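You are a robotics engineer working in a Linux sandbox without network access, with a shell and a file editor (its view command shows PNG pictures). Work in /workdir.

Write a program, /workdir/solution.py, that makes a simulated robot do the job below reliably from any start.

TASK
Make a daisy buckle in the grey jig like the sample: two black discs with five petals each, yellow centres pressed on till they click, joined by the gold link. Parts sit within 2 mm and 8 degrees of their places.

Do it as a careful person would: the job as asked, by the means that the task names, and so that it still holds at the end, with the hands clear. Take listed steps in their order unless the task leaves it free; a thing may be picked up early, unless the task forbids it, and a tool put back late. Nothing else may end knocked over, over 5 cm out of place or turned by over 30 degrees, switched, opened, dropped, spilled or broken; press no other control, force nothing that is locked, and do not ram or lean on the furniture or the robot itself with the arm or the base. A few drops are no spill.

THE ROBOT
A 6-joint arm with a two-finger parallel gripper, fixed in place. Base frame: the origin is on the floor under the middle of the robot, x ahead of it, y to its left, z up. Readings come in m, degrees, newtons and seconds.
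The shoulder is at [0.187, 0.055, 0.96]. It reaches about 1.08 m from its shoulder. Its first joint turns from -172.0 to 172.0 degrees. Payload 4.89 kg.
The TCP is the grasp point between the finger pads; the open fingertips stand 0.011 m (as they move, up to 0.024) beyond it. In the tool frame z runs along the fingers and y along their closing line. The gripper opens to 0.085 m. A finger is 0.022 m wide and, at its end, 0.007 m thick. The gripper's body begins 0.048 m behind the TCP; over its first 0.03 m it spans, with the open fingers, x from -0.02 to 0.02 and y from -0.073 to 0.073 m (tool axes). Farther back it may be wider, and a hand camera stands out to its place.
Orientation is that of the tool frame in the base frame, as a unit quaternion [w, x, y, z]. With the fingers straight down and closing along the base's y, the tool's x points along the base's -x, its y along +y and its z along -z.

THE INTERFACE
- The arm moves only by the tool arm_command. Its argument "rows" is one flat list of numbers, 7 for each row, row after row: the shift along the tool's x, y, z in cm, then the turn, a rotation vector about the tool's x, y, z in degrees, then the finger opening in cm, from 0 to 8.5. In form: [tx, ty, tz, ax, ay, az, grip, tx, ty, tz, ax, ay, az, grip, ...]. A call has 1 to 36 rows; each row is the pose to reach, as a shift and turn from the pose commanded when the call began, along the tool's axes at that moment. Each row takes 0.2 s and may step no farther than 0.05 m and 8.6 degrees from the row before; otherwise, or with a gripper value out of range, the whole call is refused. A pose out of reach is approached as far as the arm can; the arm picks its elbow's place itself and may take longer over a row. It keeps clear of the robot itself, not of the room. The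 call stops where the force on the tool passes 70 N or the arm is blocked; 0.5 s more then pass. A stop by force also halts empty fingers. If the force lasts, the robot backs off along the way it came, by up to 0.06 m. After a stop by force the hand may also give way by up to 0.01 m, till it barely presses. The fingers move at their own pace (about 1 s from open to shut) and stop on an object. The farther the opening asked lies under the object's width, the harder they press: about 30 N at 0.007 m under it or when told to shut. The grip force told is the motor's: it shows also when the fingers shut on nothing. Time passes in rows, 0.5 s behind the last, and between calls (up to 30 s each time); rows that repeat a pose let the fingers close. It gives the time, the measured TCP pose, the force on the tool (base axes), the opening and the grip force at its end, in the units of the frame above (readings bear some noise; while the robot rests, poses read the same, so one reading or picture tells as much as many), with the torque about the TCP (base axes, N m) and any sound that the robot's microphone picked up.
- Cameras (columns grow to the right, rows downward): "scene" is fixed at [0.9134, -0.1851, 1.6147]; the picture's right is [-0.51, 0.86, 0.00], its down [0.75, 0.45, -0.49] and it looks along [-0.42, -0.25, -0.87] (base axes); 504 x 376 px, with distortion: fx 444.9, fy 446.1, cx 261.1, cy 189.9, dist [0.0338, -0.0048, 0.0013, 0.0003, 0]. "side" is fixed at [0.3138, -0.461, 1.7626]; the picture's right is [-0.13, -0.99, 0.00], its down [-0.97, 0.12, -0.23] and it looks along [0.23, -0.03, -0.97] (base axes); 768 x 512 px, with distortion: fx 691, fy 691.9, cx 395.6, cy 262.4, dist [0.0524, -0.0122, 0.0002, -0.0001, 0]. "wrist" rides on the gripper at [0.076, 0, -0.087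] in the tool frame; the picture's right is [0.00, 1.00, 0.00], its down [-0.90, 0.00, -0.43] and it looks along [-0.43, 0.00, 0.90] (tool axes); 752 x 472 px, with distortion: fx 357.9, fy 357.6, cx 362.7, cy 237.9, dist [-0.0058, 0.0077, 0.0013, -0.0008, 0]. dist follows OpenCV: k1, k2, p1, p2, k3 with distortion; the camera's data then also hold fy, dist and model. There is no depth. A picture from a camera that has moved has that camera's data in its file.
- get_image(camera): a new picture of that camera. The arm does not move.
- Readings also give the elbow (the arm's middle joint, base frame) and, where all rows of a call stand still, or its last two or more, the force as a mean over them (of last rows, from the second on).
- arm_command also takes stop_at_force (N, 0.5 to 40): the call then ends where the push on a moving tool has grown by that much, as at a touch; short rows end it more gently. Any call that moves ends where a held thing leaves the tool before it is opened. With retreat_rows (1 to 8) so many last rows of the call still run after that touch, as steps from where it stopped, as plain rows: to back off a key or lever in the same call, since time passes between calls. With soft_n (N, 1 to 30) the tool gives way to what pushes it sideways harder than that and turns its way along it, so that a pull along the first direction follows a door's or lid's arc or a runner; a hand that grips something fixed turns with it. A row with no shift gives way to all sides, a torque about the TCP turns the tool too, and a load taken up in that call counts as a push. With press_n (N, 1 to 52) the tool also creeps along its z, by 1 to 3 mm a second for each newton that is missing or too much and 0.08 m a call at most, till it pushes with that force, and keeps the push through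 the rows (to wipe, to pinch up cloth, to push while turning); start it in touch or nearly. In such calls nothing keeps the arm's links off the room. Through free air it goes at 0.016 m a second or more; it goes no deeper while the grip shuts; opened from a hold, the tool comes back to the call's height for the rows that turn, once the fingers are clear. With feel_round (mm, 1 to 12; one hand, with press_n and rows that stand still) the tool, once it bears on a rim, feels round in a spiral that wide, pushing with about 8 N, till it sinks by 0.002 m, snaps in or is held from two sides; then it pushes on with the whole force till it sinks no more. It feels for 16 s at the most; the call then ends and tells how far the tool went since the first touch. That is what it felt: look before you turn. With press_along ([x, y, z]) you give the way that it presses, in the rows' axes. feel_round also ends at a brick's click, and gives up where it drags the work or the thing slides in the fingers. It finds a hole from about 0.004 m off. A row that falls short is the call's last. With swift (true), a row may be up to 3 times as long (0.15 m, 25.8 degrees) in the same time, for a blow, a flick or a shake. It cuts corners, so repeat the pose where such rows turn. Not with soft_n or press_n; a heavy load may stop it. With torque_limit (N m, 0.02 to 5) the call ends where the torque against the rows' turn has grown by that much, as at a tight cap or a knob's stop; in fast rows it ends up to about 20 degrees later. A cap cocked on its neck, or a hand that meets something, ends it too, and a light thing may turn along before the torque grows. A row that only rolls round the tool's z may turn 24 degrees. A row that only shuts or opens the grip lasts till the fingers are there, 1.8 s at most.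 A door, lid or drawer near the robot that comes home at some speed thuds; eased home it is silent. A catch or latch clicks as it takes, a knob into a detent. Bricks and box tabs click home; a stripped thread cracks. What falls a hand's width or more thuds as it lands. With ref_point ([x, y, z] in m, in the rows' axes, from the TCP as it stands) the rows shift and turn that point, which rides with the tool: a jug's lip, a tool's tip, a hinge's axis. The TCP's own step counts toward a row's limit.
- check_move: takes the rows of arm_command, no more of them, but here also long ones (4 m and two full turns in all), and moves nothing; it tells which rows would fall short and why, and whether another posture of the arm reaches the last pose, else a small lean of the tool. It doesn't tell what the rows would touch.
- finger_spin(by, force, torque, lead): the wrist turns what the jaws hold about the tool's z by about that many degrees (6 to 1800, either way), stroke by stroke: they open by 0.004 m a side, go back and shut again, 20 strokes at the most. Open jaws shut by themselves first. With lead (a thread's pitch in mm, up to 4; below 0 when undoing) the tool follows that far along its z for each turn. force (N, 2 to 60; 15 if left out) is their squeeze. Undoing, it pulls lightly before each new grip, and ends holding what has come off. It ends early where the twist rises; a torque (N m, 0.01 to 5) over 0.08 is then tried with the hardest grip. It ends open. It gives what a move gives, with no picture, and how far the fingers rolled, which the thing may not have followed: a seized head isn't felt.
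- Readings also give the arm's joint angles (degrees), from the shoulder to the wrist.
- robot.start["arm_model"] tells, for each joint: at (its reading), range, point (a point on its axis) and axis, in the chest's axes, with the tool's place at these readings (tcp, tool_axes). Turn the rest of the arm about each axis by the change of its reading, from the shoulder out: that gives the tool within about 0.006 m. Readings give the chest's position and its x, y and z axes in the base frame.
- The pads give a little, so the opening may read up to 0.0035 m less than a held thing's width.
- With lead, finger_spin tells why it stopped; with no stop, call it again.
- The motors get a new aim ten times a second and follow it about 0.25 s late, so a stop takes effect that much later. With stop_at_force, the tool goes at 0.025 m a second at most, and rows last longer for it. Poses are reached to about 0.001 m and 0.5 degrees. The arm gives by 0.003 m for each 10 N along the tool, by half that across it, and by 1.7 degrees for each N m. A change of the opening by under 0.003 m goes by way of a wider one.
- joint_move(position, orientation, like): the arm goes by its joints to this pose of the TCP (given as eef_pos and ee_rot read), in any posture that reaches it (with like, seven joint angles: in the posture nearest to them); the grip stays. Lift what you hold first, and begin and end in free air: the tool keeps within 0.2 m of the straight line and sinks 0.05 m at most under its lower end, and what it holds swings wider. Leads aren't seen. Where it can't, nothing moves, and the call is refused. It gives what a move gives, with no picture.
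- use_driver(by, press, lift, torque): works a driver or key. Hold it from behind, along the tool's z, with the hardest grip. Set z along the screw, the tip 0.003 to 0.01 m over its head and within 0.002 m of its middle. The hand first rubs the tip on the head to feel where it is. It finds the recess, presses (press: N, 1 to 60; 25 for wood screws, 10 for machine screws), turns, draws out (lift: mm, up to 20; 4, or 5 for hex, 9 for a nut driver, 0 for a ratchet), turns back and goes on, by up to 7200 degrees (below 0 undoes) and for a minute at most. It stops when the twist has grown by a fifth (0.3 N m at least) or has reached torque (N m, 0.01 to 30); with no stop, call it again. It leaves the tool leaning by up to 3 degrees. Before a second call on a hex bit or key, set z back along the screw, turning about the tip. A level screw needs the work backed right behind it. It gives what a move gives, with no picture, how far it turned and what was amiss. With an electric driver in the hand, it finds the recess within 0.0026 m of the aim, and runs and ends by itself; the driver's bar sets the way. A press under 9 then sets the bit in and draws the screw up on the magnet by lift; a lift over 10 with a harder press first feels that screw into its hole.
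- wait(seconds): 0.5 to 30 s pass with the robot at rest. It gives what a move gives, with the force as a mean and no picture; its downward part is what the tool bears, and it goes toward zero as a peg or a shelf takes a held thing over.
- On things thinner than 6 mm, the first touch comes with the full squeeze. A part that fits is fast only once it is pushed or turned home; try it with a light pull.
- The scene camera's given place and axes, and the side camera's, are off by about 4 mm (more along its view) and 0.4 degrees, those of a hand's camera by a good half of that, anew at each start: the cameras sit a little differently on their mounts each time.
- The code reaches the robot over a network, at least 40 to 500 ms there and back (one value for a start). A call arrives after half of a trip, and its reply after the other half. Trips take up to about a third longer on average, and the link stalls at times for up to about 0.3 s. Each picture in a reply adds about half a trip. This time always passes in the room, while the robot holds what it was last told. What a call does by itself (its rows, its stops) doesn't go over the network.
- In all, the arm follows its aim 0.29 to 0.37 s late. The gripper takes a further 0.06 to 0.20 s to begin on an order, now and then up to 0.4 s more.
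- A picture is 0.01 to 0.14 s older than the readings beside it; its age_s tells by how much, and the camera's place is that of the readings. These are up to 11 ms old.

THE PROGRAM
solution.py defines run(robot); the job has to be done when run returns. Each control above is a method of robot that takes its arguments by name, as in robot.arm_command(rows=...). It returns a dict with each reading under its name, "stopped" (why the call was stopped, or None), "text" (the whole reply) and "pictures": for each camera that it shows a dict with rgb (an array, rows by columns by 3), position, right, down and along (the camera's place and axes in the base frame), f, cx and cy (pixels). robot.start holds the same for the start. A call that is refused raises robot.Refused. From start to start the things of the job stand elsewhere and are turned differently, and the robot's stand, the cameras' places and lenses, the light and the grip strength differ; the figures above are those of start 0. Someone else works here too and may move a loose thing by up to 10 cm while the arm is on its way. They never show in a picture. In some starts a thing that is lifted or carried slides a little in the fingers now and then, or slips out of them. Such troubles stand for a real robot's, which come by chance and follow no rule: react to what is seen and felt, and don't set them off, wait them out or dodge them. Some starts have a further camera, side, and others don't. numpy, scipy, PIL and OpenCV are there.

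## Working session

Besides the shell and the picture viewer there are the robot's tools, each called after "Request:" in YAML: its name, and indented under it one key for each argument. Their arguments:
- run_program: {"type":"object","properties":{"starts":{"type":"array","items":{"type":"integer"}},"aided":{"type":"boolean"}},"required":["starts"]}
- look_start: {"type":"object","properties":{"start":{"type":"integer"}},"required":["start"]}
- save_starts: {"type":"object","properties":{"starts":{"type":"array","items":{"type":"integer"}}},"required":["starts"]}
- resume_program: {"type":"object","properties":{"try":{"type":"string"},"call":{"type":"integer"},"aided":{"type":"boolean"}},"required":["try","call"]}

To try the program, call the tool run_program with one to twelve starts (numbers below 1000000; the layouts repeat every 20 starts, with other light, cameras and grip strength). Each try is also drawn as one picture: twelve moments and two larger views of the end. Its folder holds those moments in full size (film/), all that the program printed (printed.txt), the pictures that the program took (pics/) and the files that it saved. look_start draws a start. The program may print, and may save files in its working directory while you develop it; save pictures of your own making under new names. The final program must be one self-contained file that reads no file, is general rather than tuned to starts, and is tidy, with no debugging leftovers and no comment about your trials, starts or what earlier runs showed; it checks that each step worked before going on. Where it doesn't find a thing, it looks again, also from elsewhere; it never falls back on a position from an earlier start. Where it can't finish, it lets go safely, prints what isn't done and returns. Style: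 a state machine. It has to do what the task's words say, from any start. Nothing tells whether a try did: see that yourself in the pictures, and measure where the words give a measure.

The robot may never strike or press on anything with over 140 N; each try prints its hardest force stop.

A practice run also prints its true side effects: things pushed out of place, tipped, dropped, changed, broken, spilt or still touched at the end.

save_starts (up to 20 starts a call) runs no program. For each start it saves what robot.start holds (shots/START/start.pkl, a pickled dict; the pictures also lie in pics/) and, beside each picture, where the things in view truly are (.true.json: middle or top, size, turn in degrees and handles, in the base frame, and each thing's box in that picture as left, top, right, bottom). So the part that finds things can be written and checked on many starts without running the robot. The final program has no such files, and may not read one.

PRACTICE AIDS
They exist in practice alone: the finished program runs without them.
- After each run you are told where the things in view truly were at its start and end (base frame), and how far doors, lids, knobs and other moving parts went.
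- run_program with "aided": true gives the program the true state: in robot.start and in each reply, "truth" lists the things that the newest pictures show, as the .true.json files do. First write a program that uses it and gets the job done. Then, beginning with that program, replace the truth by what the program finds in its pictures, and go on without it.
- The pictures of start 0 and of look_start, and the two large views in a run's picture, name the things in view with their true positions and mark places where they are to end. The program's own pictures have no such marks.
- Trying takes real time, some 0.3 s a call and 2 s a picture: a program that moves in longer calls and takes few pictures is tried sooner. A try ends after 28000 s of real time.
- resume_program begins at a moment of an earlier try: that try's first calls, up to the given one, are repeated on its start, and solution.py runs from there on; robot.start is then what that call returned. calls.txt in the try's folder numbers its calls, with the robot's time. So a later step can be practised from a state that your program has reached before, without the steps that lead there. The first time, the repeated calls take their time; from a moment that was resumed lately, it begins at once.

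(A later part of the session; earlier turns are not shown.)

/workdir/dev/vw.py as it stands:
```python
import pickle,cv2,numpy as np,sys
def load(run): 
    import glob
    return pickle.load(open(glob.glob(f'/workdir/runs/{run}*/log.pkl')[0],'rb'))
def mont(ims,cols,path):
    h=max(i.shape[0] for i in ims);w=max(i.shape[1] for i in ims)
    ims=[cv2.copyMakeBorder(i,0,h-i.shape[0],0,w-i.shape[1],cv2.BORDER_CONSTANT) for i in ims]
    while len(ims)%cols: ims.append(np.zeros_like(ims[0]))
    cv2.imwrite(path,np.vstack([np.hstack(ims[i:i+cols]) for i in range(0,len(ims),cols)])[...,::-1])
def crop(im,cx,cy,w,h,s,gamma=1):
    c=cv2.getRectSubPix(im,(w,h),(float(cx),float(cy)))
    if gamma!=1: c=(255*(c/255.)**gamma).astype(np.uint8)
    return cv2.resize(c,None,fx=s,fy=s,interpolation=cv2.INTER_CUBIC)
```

```bash
cd /workdir && cat src/p5_job.py dev/hook.py
```

```text
# ---------------------------------------------------------------- the job

SURVEYS = [(-90, -30, range(-270, 400, 110)),      # camera heading, line before the jig, stations along it
           (90, -10, range(-160, 520, 110)),
           (0, 20, range(-250, 500, 120)),
           (-60, -90, range(-250, 500, 120))]
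FEELING = [(0, 0)] + [tuple(radius * heading(angle)[:2]) for radius, angles in
                      ((0.8, (0, 180, 90, 270)), (1.3, (45, 225, 135, 315)), (1.7, (0, 180, 90, 270)))
                      for angle in angles]
MOST_SETBACKS = 25
MOST_TRANSFERS = 70


class Job:
    """The state machine. Each state is a method that does one step, checks it and returns the next state."""

    def __init__(self, robot):
        self.arm = Arm(robot)
        self.fixed_cameras = [name for name in robot.start["pictures"] if name != "wrist"]
        self.failures = Setback, robot.Refused
        self.mount = np.zeros(6)
        self.offsets = []
        self.place = self.planner = None
        self.rough_jig = None
        self.part = None          # the part in work
        self.transfer = None      # where it is going, while it is between the fingers
        self.setbacks = self.transfers = self.surveys = 0

    def run(self):
        state = self.find_jig
        while state:
            debug(self, "STATE", state.__name__)  # DBG
            try:
                state = state()
            except self.failures as setback:
                print("Setback:", setback)
                self.setbacks += 1
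                state = self.recover if self.setbacks <= MOST_SETBACKS else self.finish
                if self.setbacks > MOST_SETBACKS + 3:
                    return self.report()

    # ---- getting about

    def above(self, pose, height):
        """The pose raised till the fingertips are that high over the table, and drawn in to within reach."""
        lowest = pose(fingertips(self.arm.width))[:, 2].min()
        if lowest > TABLE + height - 2:
            return pose
        raised = pose.shifted((TABLE + height - lowest) * UP)
        inward = unit(at_height(self.arm.kinematics.points[0] - pose.p, 0))
        nearer = (raised.shifted(step * inward) for step in (0, 4, 8, 16, 32, -16, -32, 64))
        return next((pose for pose in nearer if self.arm.reaches(pose)), raised)

    def way_is_clear(self, start, end):
        ends = [self.arm.kinematics.solve(pose) for pose in (start, end)]
        if ends[0] is None or ends[1] is None:
            return False
        steps = 4 + int(np.abs(ends[1] - ends[0]).max() / 8 + spacing(start.p, end.p) / 30)
        hands = [self.arm.kinematics.forward(joints)[0](hand_points(self.arm.width))
                 for joints in np.linspace(*ends, steps)]
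        costs = [self.place.clutter_cost(points) if self.place else 0 for points in hands]
        return min(points[:, 2].min() for points in hands) > TABLE + 39 and max(costs) < max(costs[0], costs[-1]) + 0.5

    def travel(self, goal):
        """Go up, across and down, as low as the things on the table allow."""
        for height in (45, 65, 90, 125, 160) if self.place else (125, 160):
            route = [self.above(self.arm.aim, height), self.above(goal, height)]
            if self.way_is_clear(*route):
                break
        if height > 45: debug(self, "travel at", height)  # DBG
        for pose in route + [goal]:
            if pose is not self.arm.aim:
                self.arm.move(pose)

    def view(self):
        """A picture from the hand, set in the frame of the arm's readings."""
        picture = dict(self.arm.picture())
        self.offsets.append(np.array(picture["position"]) - self.arm.pose(CAMERA_AT) / 1000)
        picture["position"] = picture["position"] - np.median(self.offsets, axis=0)
        debug_view(self, picture)  # DBG
        return View(picture, self.mount, self.arm.width)

    def look(self, point, yaws, leans=(25, 15, 5, -5, -15, -25), distance=170.0):
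        """A picture of the point, from the first of these directions that the hand can take; else None."""
        for farther in (0, 40, 90):
            for lean in leans:
                for yaw in yaws:
                    R = hand_down(yaw, lean)
                    pose = Pose(point + 12 * heading(yaw) - R @ (CAMERA_AT + (distance + farther) * CAMERA_ALONG), R)
                    points = pose(hand_points(self.arm.width))
                    cramped = self.place and self.place.clutter_cost(points) > 0.5
                    if points[:, 2].min() > TABLE + 36 and not cramped and self.arm.reaches(pose):
                        self.travel(pose)
                        return self.view()
        return None

    def outward(self, point):
        return bearing(point - self.arm.kinematics.points[0])

    def overview(self, middle, number):
        yaw, line, stations = SURVEYS[number % len(SURVEYS)]
        self.arm.grip(0)
        views = [self.look(middle + (line, y, 0), (yaw, 0.7 * yaw), (20, 10, 0, -10, -20), 300) for y in stations]
        return [view for view in views if view]

    # ---- states

    def find_jig(self):
        """Find the jig roughly, with a fixed camera or else from above."""
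        ahead = np.array([650.0, -350.0, TABLE])
        cameras = self.fixed_cameras + [None]
        camera = cameras[self.setbacks % len(cameras)]
        views = [View(self.arm.picture(camera))] if camera else self.overview(ahead, self.setbacks)
        self.rough_jig, clearness = Plan(ahead, (350, 450), 3.0).find_slab(views, JIG_HALF, JIG_TOP)
        debug(self, "rough", self.rough_jig and self.rough_jig.p, clearness)  # DBG
        if clearness < 0.25:
            raise Setback("the jig does not show")
        return self.measure_jig

    def measure_jig(self):
        """Measure the jig from many sides, which also tells how the camera sits on the hand."""
        survey = self.overview(self.rough_jig.p, 0)
        plan = Plan(self.rough_jig.p, (260, 450), 3.0)
        jig, _ = plan.find_slab(survey, JIG_HALF, JIG_TOP)
        if jig is None:
            raise Setback("the jig is not where it seemed to be")
        self.arm.grip(85)
        out = self.outward(jig.p)
        close = [self.look(jig.p + JIG_TOP * UP, (yaw,), (lean, lean - 8, lean - 16), distance) for yaw, lean, distance in
                 ((out - 130, 10, 230), (-90, 25, 200), (-90, 0, 190), (out, -25, 190), (0, 0, 190), (70, 10, 190))]
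        views = survey + [view for view in close if view]
        found = fit(JIG_EDGES, jig, views, reaches=(12, 9, 6, 4), mount=np.zeros(6))
        found = fit(JIG_EDGES, found.pose, views, reaches=(3, 2, 1.5), mount=found.mount)
        debug(self, "jig", found.pose.p, found.pose.yaw, found.score, found.mount, len(views))  # DBG
        if found.score < 0.55:
            raise Setback("the jig's edges do not match")
        self.mount = found.mount
        tile, _ = plan.find_slab(survey, TILE_HALF, TILE_TOP)
        tile = tile and fit(TILE_EDGES, tile, survey, reaches=(6, 4, 2))
        debug(self, "tile", tile.pose.p, tile.pose.yaw, tile.score)  # DBG
        self.place = Workplace(found.pose, tile.pose if tile and tile.score > 0.35 else None)
        self.planner = Planner(self.arm, self.place)
        for view in views:
            self.place.carve(view)
        self.list_parts(survey)
        return self.choose

    def list_parts(self, views):
        place = self.place
        parts = place.search(views, Plan(place.jig.p + (-15, 65, 0), (205, 470), 1.5), 8)
        place.loose = [part for part in parts if not any(same_thing(part, other) for other in place.seated())
                       and (self.surveys > 1 or not place.among_supplies(part.pose.p))]
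        place.map_clutter()
        debug_parts(self)  # DBG

    def survey(self):
        """Look over the table again, each time from elsewhere."""
        self.surveys += 1
        views = self.overview(self.place.jig.p, self.surveys)
        for view in views:
            self.place.carve(view)
        self.list_parts(views)
        return self.check_jig

    def choose(self):
        """Decide what to do next: clear the jig of strays, press a centre home or fetch the next part."""
        place = self.place
        strays = [part for part in place.loose if place.on_jig(part.pose.p)]
        seat = next((seat for seat in place.seats if not seat.filled or seat.kind is CENTRE and not seat.clicked), None)
        if self.transfers >= MOST_TRANSFERS or not (seat or strays):
            return self.finish
        if not strays and seat.filled:
            return self.press
        parts = strays or [part for part in place.loose if part.kind is seat.kind]
        if not parts:
            return self.survey if self.surveys < 2 * len(SURVEYS) else self.finish
        self.part = max(parts, key=lambda part: part.score)
        return self.inspect

    def inspect(self):
        """Look at the part from close by, and from more sides if it does not plainly stand upright."""
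        place, point, tint = self.place, self.part.pose.p, self.part.kind.tint
        place.loose = [part for part in place.loose if part is not self.part]
        self.arm.grip(68 if self.part.kind is DISC else 22)
        out = self.outward(point)
        distance = 260 if place.among_supplies(point) else 170
        view = self.look(point, out + np.array([0, -45, 45, -80, 80]), distance=distance)
        if view is None:
            raise Setback("a part lies where the hand cannot look at it")
        part = identify([view], tint, point, place.floor)
        debug_part(self, "inspect", part, view)  # DBG
        if part.score < 0.45 or not place.shows(view, part):
            return self.choose
        if part.lie != "upright" or part.score < part.kind.plain:
            yaw = bearing(part.pose.R[:, 2]) if part.lie == "side" else part.pose.yaw + 90
            others = [self.look(part.pose.p, side + np.array([0, 30, -30]), (-12, 0), distance - 10)
                      for side in (yaw, yaw + 180)]
            views = [view] + [other for other in others if other]
            part = identify(views, tint, part.pose.p, place.floor)
            if part.lie != "side" and part.score < part.kind.plain - 0.08:
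                part.lie = "leaning"
            for other in views: debug_part(self, "again", part, other)  # DBG
            if part.score < 0.3:
                return self.choose
        if part.kind is not self.part.kind and not place.on_jig(part.pose.p):
            place.loose.append(part)
            return self.choose
        self.part = part
        return self.pick

    def open_seats(self, kind):
        """The empty seats for this kind, if it is its turn."""
        empty = [seat for seat in self.place.seats if not seat.filled]
        return [seat for seat in empty if seat.kind is kind is empty[0].kind]

    def pick(self):
        """Take hold of the part, if it is still there, and lift it."""
        arm, part = self.arm, self.part
        self.transfers += 1
        transfer = self.planner.plan(part, self.open_seats(part.kind))
        grasp = transfer.grasp
        debug(self, "plan", "seat" if transfer.seat else "down", "lean", grasp.lean, "cost", grasp.cost, "w", grasp.width, grasp.opening, "yaw", bearing(-grasp.hand.R[:, 0]), "to", transfer.release.p, bearing(-transfer.release.R[:, 0]))  # DBG
        arm.grip(grasp.opening)
        self.travel(grasp.hand.shifted(25 * UP))
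        view = self.view()
        still = fit(part.kind.shape, part.pose, [view], channels=part.kind.channels)
        debug_part(self, f"pre seen {still.seen:.2f} d {spacing(still.pose.p, part.pose.p):.2f} shows {self.place.shows(view, part)}", Part(part.kind, still.pose, part.lie, still.score), view)  # DBG
        if still.score < 0.2 or spacing(still.pose.p, part.pose.p) > 3:
            raise Setback(f"the {part.kind.name} has gone from its place")
        arm.settle(grasp.hand)
        if np.linalg.norm(arm.force) > 6:
            raise Setback("the fingers came down on something")
        self.transfer = transfer
        arm.grip(max(grasp.width - 7, 0))
        held = arm.pose.inverse() @ part.pose
        grasp.held = Pose(held.p * (1, 0, 1) + grasp.held.p * (0, 1, 0), held.R)
        debug(self, "grip", arm.width, "want", grasp.width, "err", arm.pose.p - grasp.hand.p, arm.force)  # DBG
        arm.move(grasp.hand.shifted(25 * UP))
        self.check_grip()
        fits = abs(arm.width - grasp.width) < 2.0
        if transfer.seat and not fits:
            raise Setback(f"the {part.kind.name} sits askew in the fingers")
        return self.insert if transfer.seat else self.set_down

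    def holding(self):
        return self.transfer is not None and self.arm.width > self.arm.opening + 2

    def check_grip(self):
        if not self.holding():
            raise Setback(f"the {self.part.kind.name} is not between the fingers")

    def insert(self):
        """Carry the part to its seat, see that it has not slid, and feel it into place."""
        arm, kind = self.arm, self.part.kind
        grasp, seat, goal = self.transfer.grasp, self.transfer.seat, self.transfer.target
        self.travel(self.transfer.release.shifted(14 * UP))
        self.check_grip()
        view = self.view()
        expected = arm.pose @ grasp.held
        seen = fit(kind.shape, expected, [view], reaches=(6, 4, 2, 1.5), channels=kind.channels)
        slid = spacing(seen.pose.p, expected.p)
        debug_part(self, f"hand seen {seen.seen:.2f} d {np.round((seen.pose.p - expected.p) @ arm.pose.R, 2)} yaw {wrap(seen.pose.yaw - expected.yaw):.1f} w {arm.width:.1f}", Part(kind, seen.pose, "upright", seen.score), view)  # DBG
        if slid > 2.0 or seen.score < 0.3:
            raise Setback(f"the {kind.name} has slid in the fingers")
        hand = self.transfer.release
        enough = 2.0 if kind is CENTRE else 0.0      # the fingers stop over the petals; the press does the rest
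        for x, y in FEELING:
            arm.settle(hand.shifted(goal.R @ (x, y, 0) + (kind.entry + 1.7) * UP))
            at = arm.pose(grasp.held.p) - goal.p  # DBG
            touched = arm.lower(kind.entry + 1.7 + (-enough or 1.5))
            self.check_grip()
            high = arm.pose(grasp.held.p)[2] - goal.p[2]
            debug(self, "feel", kind.name, np.round((x, y), 1), "from", at @ goal.R, "to", (arm.pose(grasp.held.p) - goal.p) @ goal.R, touched, arm.sounds)  # DBG
            if high < enough + 0.9:
                break
        else:
            raise Setback(f"the {kind.name} does not go into its place")
        arm.grip(grasp.width + (8 if kind is DISC else 4))
        seat.filled, seat.found, self.transfer = True, goal, None
        self.surveys, self.planner.variety = 0, 0.0
        arm.move(arm.aim.shifted(22 * UP))
        return self.check_jig

    def set_down(self):
        """Put the held part on a free spot of the table, and have another look at it there."""
        arm, grasp, release = self.arm, self.transfer.grasp, self.transfer.release
        self.travel(release.shifted(9 * UP))
        self.check_grip()
        touched = arm.lower(11.0)
        debug(self, "down", touched, arm.pose.p - release.p, arm.width)  # DBG
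        self.part = Part(self.part.kind, Pose.level(arm.pose(grasp.held.p), 0))
        arm.grip(min(arm.width + 9, 85))
        self.transfer = None
        arm.move(arm.aim.shifted(25 * UP))
        return self.inspect

    def press(self):
        """Press a centre home with the shut fingertips, till it clicks."""
        arm, place = self.arm, self.place
        seat = next(seat for seat in place.seats if seat.kind is CENTRE and seat.filled and not seat.clicked)
        top = place.seat_pose(seat).p + 6.1 * UP
        hands = [Pose(top + finger_reach(0) * UP, hand_down(self.outward(top) + turned, lean))
                 for lean in (0, -5) for turned in (0, 45, -45)]
        hand = next((hand for hand in hands if self.planner.workable(hand)), hands[-1])
        arm.grip(0)
        self.travel(hand.shifted(8 * UP))
        arm.lower(14.0, 15.0)
        high = arm.pose.p[2] - hand.p[2]
        debug(self, "press", high, arm.force, arm.stopped, arm.sounds)  # DBG
        arm.move(hand.shifted(22 * UP))
        if high > 1.0:
            seat.filled = False
            raise Setback("a centre does not click home")
        seat.clicked = True
        return self.check_jig

    def sits(self, seat, view):
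        """Whether the picture shows the seat's part sitting right; notes where it sits."""
        kind, pose = seat.kind, self.place.seat_pose(seat)
        found = fit(SUNK_SHAPES.get(kind, kind.shape), seat.found if kind is DISC else pose, [view])
        turned = 0 if kind is CENTRE else abs(wrap(found.pose.yaw - pose.yaw))
        right = found.score > 0.45 and spacing(found.pose.p, pose.p) < 1.5 and turned < 6
        debug_seat(self, seat, found, pose, turned, view, right)  # DBG
        if right:
            seat.found = found.pose
        return right

    def check_jig(self):
        """See that all that was seated still sits right, and that nothing else lies on the jig."""
        place = self.place
        middle = place.jig.p + 16 * UP
        view = self.look(middle, (0, -25, -50))
        if view is None:
            raise Setback("the hand cannot look at the jig")
        doubtful = [seat for seat in place.seats if seat.filled and not self.sits(seat, view)]
        if doubtful:
            view = self.look(middle, (-90, 90, -60)) or view
            for seat in doubtful:
                seat.filled = self.sits(seat, view)
                seat.clicked &= seat.filled
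        strays = [part for part in place.search([view], Plan(middle, (100, 100), 1.5), 22)
                  if place.on_jig(part.pose.p) and not any(same_thing(part, other) for other in place.seated())]
        for part in strays: debug_part(self, "stray", part, view)  # DBG
        place.loose = [part for part in place.loose if not place.on_jig(part.pose.p)] + strays
        return self.choose

    def recover(self):
        """After a setback: put down what is held, come clear and look again."""
        arm = self.arm
        if self.place is None:
            return self.find_jig
        self.planner.variety += 1.5
        arm.shift(12 * UP)
        if self.holding():
            self.transfer = self.planner.setting_down(self.transfer.grasp) or self.transfer
            return self.set_down
        self.transfer = None
        arm.move(self.above(arm.aim, 50))
        return self.survey

    def finish(self):
        """Let go of anything held and bring the hand clear of the work."""
        if self.holding():
            self.recover()()
        self.arm.move(self.above(self.arm.aim, 170))
        self.arm.grip(85)
        return self.report

    def report(self):
        seats = self.place.seats if self.place else []
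        missing = [seat.kind.name for seat in seats if not seat.filled or seat.kind is CENTRE and not seat.clicked]
        if missing:
            print("Not done:", ", ".join(f"{missing.count(name)} x {name}" for name in dict.fromkeys(missing)))
        else:
            print("The buckle is assembled." if seats else "Not done: the jig was not found.")
        debug_end(self)  # DBG


def run(robot):
    Job(robot).run()


import json as _json
np.set_printoptions(precision=2, suppress=True, linewidth=200)
_VIEWS = []
_CROPS = []
_SEATS = []


def debug(job, *a):
    if _SEATS:
        print("  seats", " ".join(_SEATS)); _SEATS.clear()
    if a[0] == "STATE":
        job._state = a[1]
        if a[1] in ("choose", "inspect", "pick", "insert", "check_jig"): return
    print(f"[{len(_VIEWS)}]", *[f"{x:.2f}" if isinstance(x, (float, np.floating)) else x for x in a])


def debug_view(job, picture):
    _VIEWS.append(dict(pic={k: np.asarray(v).tolist() for k, v in picture.items() if k != "rgb"}, width=job.arm.width,
                       p=job.arm.pose.p.tolist(), R=job.arm.pose.R.tolist(), state=job._state, mount=job.mount.tolist()))
    _json.dump(_VIEWS, open("views.json", "w"))


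def _crop(view, shape, pose, text, size):
    pts, n = shape.edges(pose, view)
    uv = view.project(pose(pts)); c = np.round(view.project(pose.p)); s = 160 / size
    im = cv2.getRectSubPix(np.uint8(np.clip(view.rgb, 0, 255)), (size, size), (float(c[0]), float(c[1])))
    im = cv2.resize(im, (160, 160), interpolation=cv2.INTER_CUBIC)
    for q, ok in zip((uv - c + size / 2) * s - 0.5, view.sees(uv)):
        if 0 <= q[0] < 159 and 0 <= q[1] < 159: im[int(round(q[1])), int(round(q[0]))] = (255, 0, 0) if ok else (0, 0, 255)
    cv2.putText(im, text, (2, 10), 0, 0.36, (0, 255, 0), 1)
    _CROPS.append(im)
    ims = _CROPS + [0 * im] * (-len(_CROPS) % 10)
    cv2.imwrite("crops.png", np.vstack([np.hstack(ims[i:i + 10]) for i in range(0, len(ims), 10)])[..., ::-1])


def debug_part(job, what, part, view):
    debug(job, what, part.kind.name, part.lie, part.score, (part.pose.p - job.place.jig.p), f"yaw {part.pose.yaw:.0f}", f"mark {mark_evidence(view, part):.1f}")
    _VIEWS[-1].setdefault("parts", []).append(dict(what=what, kind=part.kind.name, p=part.pose.p.tolist(), R=part.pose.R.tolist()))
    _crop(view, part.kind.shape, part.pose, f"{len(_VIEWS)} {what[:4]} {part.lie[:4]} {part.score:.2f}", 240 if part.kind is DISC else 80)


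def debug_parts(job):
    debug(job, "loose", [(p.kind.name[0], round(p.score, 2), *np.round(p.pose.p - job.place.jig.p)[:2].astype(int).tolist()) for p in job.place.loose])


def debug_seat(job, seat, found, pose, turned, view, right):
    _SEATS.append(f"{seat.kind.name[0]}{'' if right else '!!'}:{found.score:.2f}/{spacing(found.pose.p, pose.p):.1f}/{turned:.0f}")
    if not right:
        _crop(view, SUNK_SHAPES.get(seat.kind, seat.kind.shape), found.pose, f"{len(_VIEWS)} seat {found.score:.2f}", 200 if seat.kind is DISC else 80)


def debug_end(job):
    print("END setbacks", job.setbacks, "transfers", job.transfers, "pictures", len(_VIEWS), "sounds", job.arm.sounds)
```

```bash
cd /workdir && cat dev/lib.py; ls runs/017_start40; wc runs/017_start40/printed.txt
```

```text
import sys,glob,json,pickle,os,time
import cv2,numpy as np
from vw import mont,crop
SRC=''.join(open(f).read() for f in sorted(glob.glob('/workdir/src/p*.py')))
exec(compile(SRC,'SRC','exec'))
open('/tmp/SRC.py','w').write(SRC)
def dataset(pat='01[56]_start*'):
    return sorted(glob.glob('/workdir/runs/'+pat),key=lambda d:int(d.split('start')[-1]))
def entries(d):
    L=json.load(open(d+'/log.json'))
    for n,e in enumerate(L): e['file']=f'{d}/d{n:03d}.png'; e['n']=n
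    return L
def view(e,mount=None):
    return View(dict(e['pic'],rgb=cv2.imread(e['file'])[...,::-1].copy()),mount,e['width'])
def label(im,s,col=(255,0,0),at=(3,12),sc=0.4):
    im=np.ascontiguousarray(im); cv2.putText(im,str(s),at,0,sc,col,1); return im
def u8(im): return np.clip(im,0,255).astype(np.uint8)
def overlay(v,model,pose,s=3,size=None,gamma=0.8):
    P,n=model.edges(pose,v); uv=v.project(pose(P)); c=np.round((uv.min(0)+uv.max(0))/2)
    w,h=size if size else (np.ptp(uv,axis=0)+20).astype(int)
    im=crop(u8(v.rgb),*c,int(w),int(h),s,gamma)
    for q,m,ok in zip((uv-c+[w/2,h/2])*s-0.5,n,v.sees(uv)): cv2.line(im,tuple(np.round(q).astype(int)),tuple(np.round(q+2*m).astype(int)),(255,0,0) if ok else (0,0,255),1)
    return im
def bias(L): return np.mean([1000*np.array(e['pic']['position'])-np.array(e['p'])-np.array(e['R'])@CAMERA_AT for e in L[:10]],0)
def mkview(e,mount,b):
    return View(dict(e['pic'],position=np.array(e['pic']['position'])-b/1000,rgb=cv2.imread(e['file'])[...,::-1].copy()),mount,e['width'])
NAMES={'white petal':PETAL,'black buckle disc':DISC,'gold link':LINK,'yellow daisy centre':CENTRE}
np.set_printoptions(precision=2,suppress=True,linewidth=170)
def setup(d):
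    m,b,jp,jy,tp,ty=pickle.load(open('/workdir/dev/mounts.pkl','rb'))[d]
    J,T=Pose.level(jp,jy),Pose.level(tp,ty)
    def ground(p):
        for P,h,t in ((J,JIG_HALF,11),(T,TILE_HALF,6)):
            if np.all(abs(P.inverse()(p)[:2])<h): return 750+t
        return 750
    return entries(d),m,b,J,T,ground
def truths(L):
    T={}
    for e in L[:10]:
        for t in e['truth']:
            if t['name'] in NAMES: T[t['name'],tuple(t['centre'])]=t
    return list(T.values())
def tpos(t):
    return 1000*np.array(t['centre'])-(5.5*heading(t['yaw'])+3*UP if 'disc' in t['name'] else 0)
calls.txt
crops.png
film
film.png
pics
printed.txt
solution.py
views.json
  375  5107 29422 runs/017_start40/printed.txt
```

```bash
cd /workdir && cut -c1-170 runs/017_start40/printed.txt | sed -n 1,230p
```

```text
[0] STATE find_jig
[0] rough [ 639. -458.  750.] 1.00
[0] STATE measure_jig
[0] travel at 125
[1] travel at 125
[2] travel at 125
[3] travel at 125
[4] travel at 125
[5] travel at 125
[6] travel at 125
[7] travel at 125
[8] travel at 125
[9] travel at 125
[10] travel at 125
[11] travel at 125
[12] travel at 125
[13] jig [ 635.33 -460.04  750.  ] 89.91 0.88 [-0.95  0.65  1.2  -0.22  0.03  0.2 ] 13
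[13] tile [ 559.22 -215.65  750.  ] 98.67 0.79
[13] loose [('c', 0.83, 73, 196), ('c', 0.82, -7, 111), ('p', 0.81, -82, 82), ('d', 0.8, -101, -120), ('p', 0.78, 62, 277), ('p', 0.76, -156, 60), ('p', 0.73, -87, 316), 
[14] inspect disc upright 0.96 [-101.58 -122.37    4.  ] yaw -16 mark 0.0
[14] plan seat lean 0 cost 0.00 w 57.99 67.99 yaw -151.87 to [ 635.26 -503.04  781.8 ] -46.09
[14] travel at 65
[15] pre seen 1.00 d 0.25 shows True disc upright 0.84 [-101.81 -122.27    4.  ] yaw -15 mark 0.0
[15] grip 57.20 want 57.99 err [0.05 0.11 0.3 ] [-0.9 -0.4 -0.6]
[16] hand seen 0.83 d [ 0.14 -0.08 -0.  ] yaw -0.5 w 57.2 disc upright 0.75 [ -0.33 -43.31  26.5 ] yaw 89 mark 0.0
[16] feel disc [0 0] from [ 0.35 -0.89  4.1 ] to [ 0.25 -0.89  2.7 ] True []
[16] feel disc [0.8 0. ] from [0.85 0.21 4.9 ] to [0.55 0.01 0.  ] True []
  seats d:0.90/0.3/0
[17] stray petal upright 0.44 [ 35.97 -35.29  16.  ] yaw -100 mark -1.0
[17] stray petal upright 0.37 [35.93 34.76 16.  ] yaw 100 mark -0.9
[18] inspect petal side 0.40 [ 36.49 -45.2   16.04] yaw 91 mark 0.0
[19] inspect petal side 0.38 [36.78 23.38 16.04] yaw -90 mark 0.0
[20] inspect disc upright 0.17 [  12.6  -155.01    4.  ] yaw -112 mark 0.0
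[21] inspect disc upright 0.19 [ 94.84 109.1    4.  ] yaw -75 mark 0.0
[21] STATE survey
[28] loose [('c', 0.83, 73, 196), ('c', 0.82, -7, 111), ('p', 0.8, -82, 83), ('p', 0.79, 61, 278), ('p', 0.77, -157, 61), ('d', 0.76, -82, -198), ('p', 0.75, 60, 230), ('
  seats d:0.90/0.6/1
[29] travel at 65
[30] inspect disc upright 0.97 [ -80.76 -197.23    4.  ] yaw -85 mark 0.0
[30] plan seat lean 0 cost 0.04 w 57.99 67.99 yaw 50.70 to [ 635.39 -417.04  781.8 ] 45.91
[30] travel at 65
[31] pre seen 1.00 d 0.26 shows True disc upright 0.84 [ -80.69 -196.98    4.  ] yaw -86 mark 0.0
[31] grip 57.20 want 57.99 err [ 0.03 -0.23  0.1 ] [0.3 0.6 0.9]
[32] hand seen 0.81 d [-0.28 -0.27 -0.  ] yaw -0.3 w 57.2 disc upright 0.81 [ 0.51 42.98 26.3 ] yaw -91 mark 0.0
[32] feel disc [0 0] from [-0.06 -0.05  4.4 ] to [0.04 0.15 0.4 ] True []
  seats d:0.77/0.5/0 d:0.94/0.4/1
[33] stray petal upright 0.48 [35.94 35.16 16.  ] yaw 100 mark -1.0
[33] stray petal upright 0.41 [ 35.96 -34.72  16.  ] yaw -100 mark -1.0
[33] stray petal upright 0.36 [32.4  76.56 16.  ] yaw -20 mark -1.0
[34] inspect petal side 0.50 [36.91 41.22 16.04] yaw 90 mark 0.0
[36] again petal leaning 0.28 [37.8  46.16 15.9 ] yaw -97 mark 0.0
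[36] again petal leaning 0.28 [37.8  46.16 15.9 ] yaw -97 mark 0.0
[36] again petal leaning 0.28 [37.8  46.16 15.9 ] yaw -97 mark 0.0
[37] inspect petal side 0.41 [ 36.43 -44.54  16.04] yaw 91 mark 0.0
[38] inspect petal side 0.51 [36.83 74.94 16.04] yaw 90 mark 0.0
[40] again petal leaning 0.23 [36.92 75.21 15.9 ] yaw 109 mark 0.0
[40] again petal leaning 0.23 [36.92 75.21 15.9 ] yaw 109 mark 0.0
[40] again petal leaning 0.23 [36.92 75.21 15.9 ] yaw 109 mark 0.0
[40] travel at 65
[41] inspect petal upright 0.87 [-81.2   81.55   5.  ] yaw 39 mark 1.0
[41] plan seat lean 0 cost 0.00 w 11.68 21.68 yaw 39.31 to [ 659.16 -409.62  791.7 ] 18.11
[41] travel at 65
[42] pre seen 1.00 d 0.32 shows True petal upright 0.62 [-81.05  81.83   5.  ] yaw 43 mark 1.0
[42] grip 12.10 want 11.68 err [-0.03 -0.06 -0.4 ] [-0.5  0.7 -0.4]
[43] hand seen 0.56 d [-0.19 -0.25  0.  ] yaw 2.1 w 12.1 petal upright 0.93 [17.41 47.97 32.52] yaw 20 mark 1.0
[43] feel petal [0 0] from [ 0.25 -0.02  4.02] to [ 0.57 -0.01  1.82] True []
[43] feel petal [0.8 0. ] from [ 0.35 -0.05  3.62] to [ 0.32 -0.14  0.02] False []
  seats d:0.73/0.7/1 d:0.92/0.7/1 p:0.91/0.5/0
[44] stray petal upright 0.40 [ 34.9  -35.27  16.  ] yaw 120 mark -1.0
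[45] inspect petal flipped 0.53 [ 23.93 -37.75  21.2 ] yaw 119 mark 0.0
[45] travel at 125
[46] inspect petal upright 0.93 [ 60.44 277.79   5.  ] yaw 151 mark 1.0
[46] plan seat lean 0 cost 0.81 w 11.68 21.68 yaw -29.34 to [ 612.12 -409.04  791.7 ] -17.38
[46] travel at 65
[47] pre seen 1.00 d 0.23 shows True petal upright 0.77 [ 60.39 277.56   5.  ] yaw 151 mark 1.0
[47] grip 12.00 want 11.68 err [ 0.17 -0.32  0.1 ] [ 0.3 -0.2  0.6]
[48] hand seen 0.56 d [-0.1   0.05 -0.  ] yaw 0.9 w 12.0 petal upright 0.92 [-16.13  48.48  33.6 ] yaw 164 mark 1.0
[48] feel petal [0 0] from [-0.07  0.19  4.6 ] to [-0.22  0.35  1.8 ] True []
[48] feel petal [0.8 0. ] from [-0.08 -0.76  3.9 ] to [-0.05 -0.54  1.8 ] True []
[48] feel petal [-0.8  0. ] from [-1.37 -0.33  3.8 ] to [-1.12 -0.14  2.  ] True []
[48] feel petal [0.  0.8] from [-0.12  0.69  4.2 ] to [-0.06  0.82  2.3 ] True []
[48] feel petal [-0.  -0.8] from [-0.3  -0.41  4.1 ] to [-0.3  -0.73  1.6 ] True []
[48] feel petal [0.9 0.9] from [1.02 1.04 4.2 ] to [0.96 1.24 2.6 ] True []
[48] feel petal [-0.9 -0.9] from [-1.31 -0.52  4.5 ] to [-0.93 -0.08  1.7 ] True []
[48] feel petal [-0.9  0.9] from [-0.69  0.83  3.9 ] to [-0.75  0.7  -0.2 ] True []
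  seats d:0.71/0.4/1 d:0.90/0.6/1 p:0.89/0.4/1 p:0.88/0.3/2
[49] stray petal upright 0.42 [ 35.46 -39.58  16.  ] yaw -100 mark -1.0
[50] inspect petal flipped 0.53 [ 24.14 -38.29  21.2 ] yaw 119 mark 0.0
[51] inspect petal upright 0.97 [-155.35   60.36    5.  ] yaw -37 mark 1.0
[51] plan seat lean 0 cost 0.00 w 11.68 21.68 yaw -37.31 to [ 658.95 -509.79  791.7 ] -17.42
[51] travel at 65
[52] pre seen 1.00 d 0.39 shows True petal upright 0.65 [-155.21   60.      5.  ] yaw -39 mark 1.0
[52] grip 12.10 want 11.68 err [ 0.06  0.13 -0.1 ] [-0.3 -0.2  0.1]
[53] hand seen 0.54 d [ 0.16 -0.    0.  ] yaw -0.3 w 12.1 petal upright 0.94 [ 16.64 -47.57  33.19] yaw -18 mark 1.0
[53] feel petal [0 0] from [ 0.25 -0.35  4.69] to [ 0.54  0.06 -0.01] True []
  seats d:0.70/0.3/1 d:0.91/0.6/1 p:0.85/0.4/1 p:0.89/0.3/2 p:0.59/0.4/1
[54] travel at 65
[55] inspect petal upright 0.94 [ 58.85 230.16   5.  ] yaw 91 mark 1.0
[55] plan seat lean -7 cost 2.21 w 11.68 21.68 yaw 90.57 to [ 647.97 -484.82  792.86] 54.59
[55] travel at 65
[56] pre seen 1.00 d 0.67 shows True petal upright 0.58 [ 58.84 230.83   5.  ] yaw 89 mark 1.0
[56] grip 12.20 want 11.68 err [ 0.57 -0.2   0.24] [ 0.9 -0.1 -0.2]
[57] hand seen 0.56 d [-0.34 -0.42  0.04] yaw -1.7 w 12.2 petal upright 0.91 [ 10.56 -28.35  33.51] yaw 53 mark 1.0
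[57] feel petal [0 0] from [ 0.18 -0.05  4.51] to [ 0.47 -0.46 -0.09] True []
[57] travel at 65
  seats d:0.68/0.5/0 d:0.93/0.7/1 p:0.92/0.3/0 p:0.87/0.3/3 p:0.67/0.5/0 p:0.88/0.6/3
[58] stray petal upright 0.43 [ 35.8  -38.47  16.  ] yaw -100 mark -1.0
[59] inspect petal side 0.48 [ 36.5  -38.52  16.04] yaw 91 mark 0.0
[61] again petal leaning 0.25 [ 36.59 -42.47  15.9 ] yaw -111 mark 0.0
[61] again petal leaning 0.25 [ 36.59 -42.47  15.9 ] yaw -111 mark 0.0
[61] again petal leaning 0.25 [ 36.59 -42.47  15.9 ] yaw -111 mark 0.0
[61] travel at 65
[62] inspect petal upright 0.94 [-50.06 191.9   11.  ] yaw 90 mark 1.0
[62] plan seat lean 0 cost 0.00 w 11.68 21.68 yaw 89.89 to [ 635.75 -392.18  791.7 ] 90.14
[62] travel at 65
[63] pre seen 1.00 d 0.03 shows True petal upright 0.65 [-50.03 191.92  11.  ] yaw 91 mark 1.0
[63] grip 12.00 want 11.68 err [0.01 0.14 0.2 ] [-0.3  0.   0.3]
[64] hand seen 0.54 d [-0.46 -0.3   0.  ] yaw -0.5 w 12.0 petal upright 0.95 [ 0.68 60.52 33.18] yaw 89 mark 1.0
[64] feel petal [0 0] from [0.05 0.85 4.7 ] to [-0.05  0.65 -0.3 ] True []
  seats d:0.68/0.4/0 d:0.93/0.6/1 p:0.89/0.3/1 p:0.92/0.3/0 p:0.86/0.3/2 p:0.65/0.5/0 p:0.90/0.6/3
[65] stray petal upright 0.41 [ 35.84 -36.6   16.  ] yaw 120 mark -1.0
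[66] inspect petal side 0.42 [ 36.26 -42.6   16.04] yaw 91 mark 0.0
[67] inspect petal upright 0.95 [-80.53 267.94  11.  ] yaw 9 mark 1.0
[67] plan seat lean 0 cost 0.00 w 11.68 21.68 yaw 9.48 to [ 650.2  -436.62  791.7 ] -53.73
[67] travel at 65
[68] pre seen 1.00 d 0.46 shows True petal upright 0.52 [-80.73 267.53  11.  ] yaw 9 mark 1.0
[68] grip 12.10 want 11.68 err [ 0.1  -0.84 -0.1 ] [-0.1  0.3 -0.7]
[69] hand seen 0.54 d [-0.21  0.05 -0.  ] yaw -1.2 w 12.1 petal upright 0.93 [10.85 28.75 33.9 ] yaw -55 mark 1.0
[69] feel petal [0 0] from [-0.5  -0.81  4.6 ] to [-0.3  -0.71 -0.3 ] True []
  seats d:0.66/0.4/1 d:0.90/0.7/1 p:0.84/0.6/3 p:0.81/0.2/1 p:0.87/0.5/3 p:0.84/0.7/2 p:0.75/0.3/1 p:0.85/0.4/3
[71] inspect petal upright 0.96 [-86.72 315.48  11.  ] yaw 13 mark 1.0
[71] plan seat lean 0 cost 0.00 w 11.68 21.68 yaw 13.30 to [ 635.58 -526.99  791.7 ] -89.43
[71] travel at 65
[72] pre seen 1.00 d 0.37 shows True petal upright 0.61 [-86.51 315.17  11.  ] yaw 15 mark 1.0
[72] grip 11.90 want 11.68 err [-0.41  0.53  0.1 ] [ 0.  -0.1  0.1]
[73] hand seen 0.54 d [-0.21 -0.25 -0.  ] yaw 0.8 w 11.9 petal upright 0.93 [  0.01 -59.25  32.7 ] yaw -89 mark 0.5
[73] feel petal [0 0] from [-0.01  0.18  4.6 ] to [-0.11  0.08 -0.2 ] False []
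  seats d:0.67/0.3/1 d:0.72/1.1/1 p:0.82/0.7/3 p:0.83/0.2/0 p:0.87/0.7/3 p:0.85/0.7/2 p:0.65/0.3/3 p:0.62/0.3/2 p:0.86/0.2/2
[74] stray petal upright 0.39 [ 35.84 -40.    16.  ] yaw -100 mark -1.0
[75] inspect petal flipped 0.32 [ 36.56 -45.95  15.9 ] yaw 108 mark 0.0
[76] inspect petal upright 0.93 [-117.48  287.59   11.  ] yaw 140 mark 1.0
[76] plan seat lean 0 cost 0.80 w 11.68 21.68 yaw -40.08 to [ 610.71 -510.37  791.7 ] 17.30
[76] travel at 65
[77] pre seen 1.00 d 0.12 shows True petal upright 0.65 [-117.47  287.48   11.  ] yaw 138 mark 1.0
[77] grip 12.00 want 11.68 err [-0.01 -0.18 -0.4 ] [ 0.2 -0.2  0. ]
[78] hand seen 0.54 d [-0.32 -0.19  0.  ] yaw 0.0 w 12.0 petal upright 0.93 [-16.92 -48.32  33.5 ] yaw -163 mark 1.0
[78] feel petal [0 0] from [-0.12 -0.13  4.4 ] to [-0.13  0.18  2.2 ] True []
[78] feel petal [0.8 0. ] from [ 0.61 -0.47  4.  ] to [ 0.26 -0.25  2.4 ] True []
[78] feel petal [-0.8  0. ] from [-0.88 -0.53  4.4 ] to [-1.04 -0.37 -0.2 ] True []
  seats d:0.73/0.3/2 d:0.74/0.8/1 p:0.86/0.9/4 p:0.84/0.3/2 p:0.89/0.9/4 p:0.85/0.7/3 p:0.69/0.5/2 p:0.76/0.6/0 p:0.65/0.2/1 p:0.91/0.2/2
[79] stray petal upright 0.41 [ 35.85 -40.    16.  ] yaw -100 mark -1.0
[80] inspect petal side 0.39 [ 36.43 -45.29  16.04] yaw 90 mark 0.0
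[81] inspect petal upright 0.92 [-130.41  165.17   11.  ] yaw 32 mark 1.0
[81] plan seat lean 0 cost 0.00 w 11.68 21.68 yaw 32.29 to [ 620.58 -436.26  791.7 ] -127.62
[81] travel at 65
[82] pre seen 1.00 d 0.33 shows True petal upright 0.57 [-130.27  165.47   11.  ] yaw 30 mark 1.0
[82] grip 12.10 want 11.68 err [0.34 0.26 0.1 ] [ 1.  -0.4  0.6]
[83] hand seen 0.54 d [0.02 0.06 0.  ] yaw 0.5 w 12.1 petal upright 0.94 [-10.28  29.38  33.41] yaw -127 mark 1.0
[83] feel petal [0 0] from [ 0.5  -0.46  4.11] to [ 0.36 -0.44  1.81] True []
[83] feel petal [0.8 0. ] from [ 0.66 -0.34  3.91] to [ 0.38 -0.4  -0.27] False []
  seats d:0.81/1.0/0 d:0.75/0.7/1 p:0.90/0.3/2 p:0.83/0.3/1 p:0.85/0.4/2 p:0.86/0.8/1 p:0.62/0.4/1 p:0.69/0.5/1 p:0.75/0.5/0 p:0.63/0.3/2 p:0.86/0.1/2
[84] stray petal upright 0.41 [ 35.83 -39.07  16.  ] yaw -100 mark -1.0
[85] inspect petal side 0.47 [ 36.52 -39.75  16.04] yaw 91 mark 0.0
[87] again petal leaning 0.29 [ 36.84 -39.3   16.  ] yaw -111 mark -1.0
[87] again petal leaning 0.29 [ 36.84 -39.3   16.  ] yaw -111 mark 1.0
[87] again petal leaning 0.29 [ 36.84 -39.3   16.  ] yaw -111 mark -0.0
[88] inspect petal side 0.38 [  99.59 -209.54    5.04] yaw -95 mark 0.0
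[88] travel at 65
[89] inspect petal upright 0.95 [-137.2   214.02   11.  ] yaw 128 mark 1.0
[89] plan seat lean 0 cost 0.80 w 11.68 21.68 yaw -51.65 to [ 620.44 -482.85  791.7 ] -54.97
[89] travel at 65
[90] pre seen 1.00 d 0.10 shows True petal upright 0.67 [-137.28  213.96   11.  ] yaw 128 mark 1.0
[90] grip 11.80 want 11.68 err [ 0.12 -0.06  0.4 ] [ 0.4  0.9 -0.4]
[91] hand seen 0.52 d [-0.97  0.24 -0.  ] yaw -0.7 w 11.8 petal upright 0.93 [ -9.86 -28.89  33.28] yaw 124 mark 1.0
[91] feel petal [0 0] from [0.23 0.48 4.58] to [ 0.05  0.43 -0.11] False []
  seats d:0.76/0.9/0 d:0.78/0.7/0 p:0.88/0.3/2 p:0.90/0.3/0 p:0.86/0.5/1 p:0.89/0.7/0 p:0.67/0.4/2 p:0.71/0.4/1 p:0.82/0.7/0 p:0.64/0.2/1 p:0.63/0.3/1 p:0.88/0.3/2
[93] inspect centre upright 0.95 [ 71.86 195.87   6.  ] yaw 3 mark 0.0
[93] plan seat lean 0 cost 0.20 w 12.75 22.75 yaw 32.82 to [ 634.78 -416.44  797.2 ] 29.56
[93] travel at 65
[94] pre seen 1.00 d 0.30 shows True centre upright 0.69 [ 71.91 196.17   6.  ] yaw 7 mark 0.0
[94] grip 12.50 want 12.75 err [-0.79 -0.63  0.6 ] [ 0.5 -0.1  3.1]
[95] hand seen 0.52 d [ 0.04 -0.14 -0.  ] yaw 1.6 w 12.5 centre upright 0.74 [-0.55 43.44 37.4 ] yaw 1 mark 0.0
[95] feel centre [0 0] from [ 0.28 -0.01  6.5 ] to [ 0.48 -0.01  2.6 ] False []
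  seats d:0.76/0.8/0 d:0.75/0.8/1 p:0.77/0.3/2 p:0.74/0.4/1 p:0.87/0.5/1 p:0.84/0.7/2 p:0.61/0.4/2 p:0.66/0.5/1 p:0.81/0.6/1 p:0.63/0.3/1 p:0.64/0.4/1 p:0.85/0.1/2 c:0.85
[96] STATE press
[96] press -0.10 [-2.2  2.6 12.8] None ['snap']
  seats d:0.66/0.5/1 d:0.79/0.6/0 p:0.78/0.2/4 p:0.74/0.4/1 p:0.91/0.5/1 p:0.89/0.6/1 p:0.66/0.4/2 p:0.68/0.5/1 p:0.80/0.6/0 p:0.63/0.3/2 p:0.61/0.5/2 p:0.85/0.2/2 c:0.83
[97] stray petal upright 0.42 [36.46 36.52 16.  ] yaw 100 mark -1.0
[97] stray petal upright 0.41 [12.22  5.   16.  ] yaw -80 mark -1.0
[98] inspect petal side 0.60 [36.89 45.51 16.04] yaw 90 mark 0.0
[100] again petal leaning 0.23 [37.24 47.76 15.9 ] yaw -109 mark 0.0
[100] again petal leaning 0.23 [37.24 47.76 15.9 ] yaw -109 mark 0.0
[100] again petal leaning 0.23 [37.24 47.76 15.9 ] yaw -109 mark 0.0
[100] travel at 65
[101] inspect petal upright 0.44 [ 2.13  1.98 16.  ] yaw 15 mark 1.0
[102] inspect centre upright 0.97 [ -7.16 111.22   6.  ] yaw 17 mark 0.0
[102] plan seat lean 0 cost 0.00 w 12.75 22.75 yaw -13.45 to [ 634.69 -503.    797.2 ] -0.15
[102] travel at 65
[103] pre seen 1.00 d 0.43 shows True centre upright 0.91 [ -6.75 111.08   6.  ] yaw 20 mark 0.0
[103] grip 12.10 want 12.75 err [-0.37 -0.88  0.4 ] [ 0.8  0.4 -0.3]
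[104] hand seen 0.48 d [-0.3  -0.42 -0.  ] yaw 4.0 w 12.1 centre upright 0.85 [ -0.22 -43.38  37.4 ] yaw 34 mark 0.0
[104] feel centre [0 0] from [-0.04 -0.09  6.9 ] to [-0.04 -0.09  2.4 ] False ['snap']
  seats d:0.68/0.3/0 d:0.78/0.6/0 p:0.77/0.2/3 p:0.75/0.3/1 p:0.88/0.5/1 p:0.84/0.7/1 p:0.58/0.4/2 p:0.70/0.5/2 p:0.82/0.6/0 p:0.66/0.2/1 p:0.58/0.4/2 p:0.86/0.3/2 c:0.80
[105] STATE press
[105] press -0.20 [-1.2  3.1 12.3] None ['snap', 'snap']
  seats d:0.75/0.3/0 d:0.76/0.4/0 p:0.79/0.2/3 p:0.80/0.3/2 p:0.89/0.5/1 p:0.85/0.7/1 p:0.60/0.4/2 p:0.73/0.5/1 p:0.84/0.6/0 p:0.66/0.1/1 p:0.70/0.3/1 p:0.87/0.1/2 c:0.83
[106] stray petal upright 0.42 [36.43 34.61 16.  ] yaw 100 mark -0.9
[106] stray petal upright 0.40 [12.2   4.98 16.  ] yaw 80 mark -1.0
[107] inspect petal side 0.51 [36.96 44.1  16.04] yaw 90 mark 0.0
[109] again petal leaning 0.26 [37.23 46.2  15.9 ] yaw -108 mark 0.0
[109] again petal leaning 0.26 [37.23 46.2  15.9 ] yaw -108 mark 0.0
[109] again petal leaning 0.26 [37.23 46.2  15.9 ] yaw -108 mark 0.0
[109] travel at 65
[110] inspect petal upright 0.42 [ 1.69  2.01 16.  ] yaw 17 mark 1.0
[110] STATE survey
[117] loose [('c', 0.65, -154, -28), ('c', 0.39, 104, 261)]
  seats d:0.74/0.7/0 d:0.77/0.4/0 p:0.79/0.3/2 p:0.83/0.4/1 p:0.88/0.5/2 p:0.85/0.7/1 p:0.63/0.4/1 p:0.68/0.5/0 p:0.81/0.6/0 p:0.73/0.2/1 p:0.61/0.2/1 p:0.86/0.2/2 c:0.84
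[118] stray petal upright 0.40 [12.2  -6.34 16.  ] yaw -80 mark -1.0
[119] inspect petal side 0.40 [13.1  -6.49 16.04] yaw 88 mark 0.0
[119] STATE survey
[126] loose [('c', 0.58, 106, 259), ('c', 0.55, 136, 209), ('c', 0.54, 151, 282), ('p', 0.45, 145, 144)]
  seats d:0.69/0.7/1 d:0.77/0.7/0 p:0.83/0.3/2 p:0.79/0.3/1 p:0.87/0.5/1 p:0.82/0.7/1 p:0.60/0.4/1 p:0.77/0.5/1 p:0.78/0.7/0 p:0.64/0.3/1 p:0.64/0.3/0 p:0.86/0.3/3 c:0.82
[127] stray petal upright 0.43 [12.57 -7.86 16.  ] yaw -60 mark -1.0
[128] inspect petal side 0.41 [13.31 -5.24 16.04] yaw 87 mark 0.0
[128] STATE survey
[135] loose [('p', 0.68, 161, -213), ('c', 0.64, -154, -27), ('c', 0.56, 146, 192), ('p', 0.52, -37, -42), ('c', 0.47, 107, 261), ('c', 0.45, 145, 285), ('d', 0.44, 135, 
  seats d:0.71/0.5/0 d:0.72/0.7/0 p:0.82/0.2/2 p:0.79/0.3/1 p:0.87/0.4/1 p:0.84/0.7/1 p:0.60/0.4/1 p:0.67/0.4/3 p:0.78/0.7/1 p:0.66/0.3/1 p:0.61/0.4/3 p:0.85/0.3/3 c:0.85
[136] stray petal upright 0.43 [12.58 -6.91 16.  ] yaw -80 mark -1.0
[136] stray petal upright 0.41 [35.51 36.48 16.  ] yaw 100 mark -1.0
[137] inspect petal upright 0.45 [ 1.88  1.74 16.  ] yaw 16 mark 1.0
```

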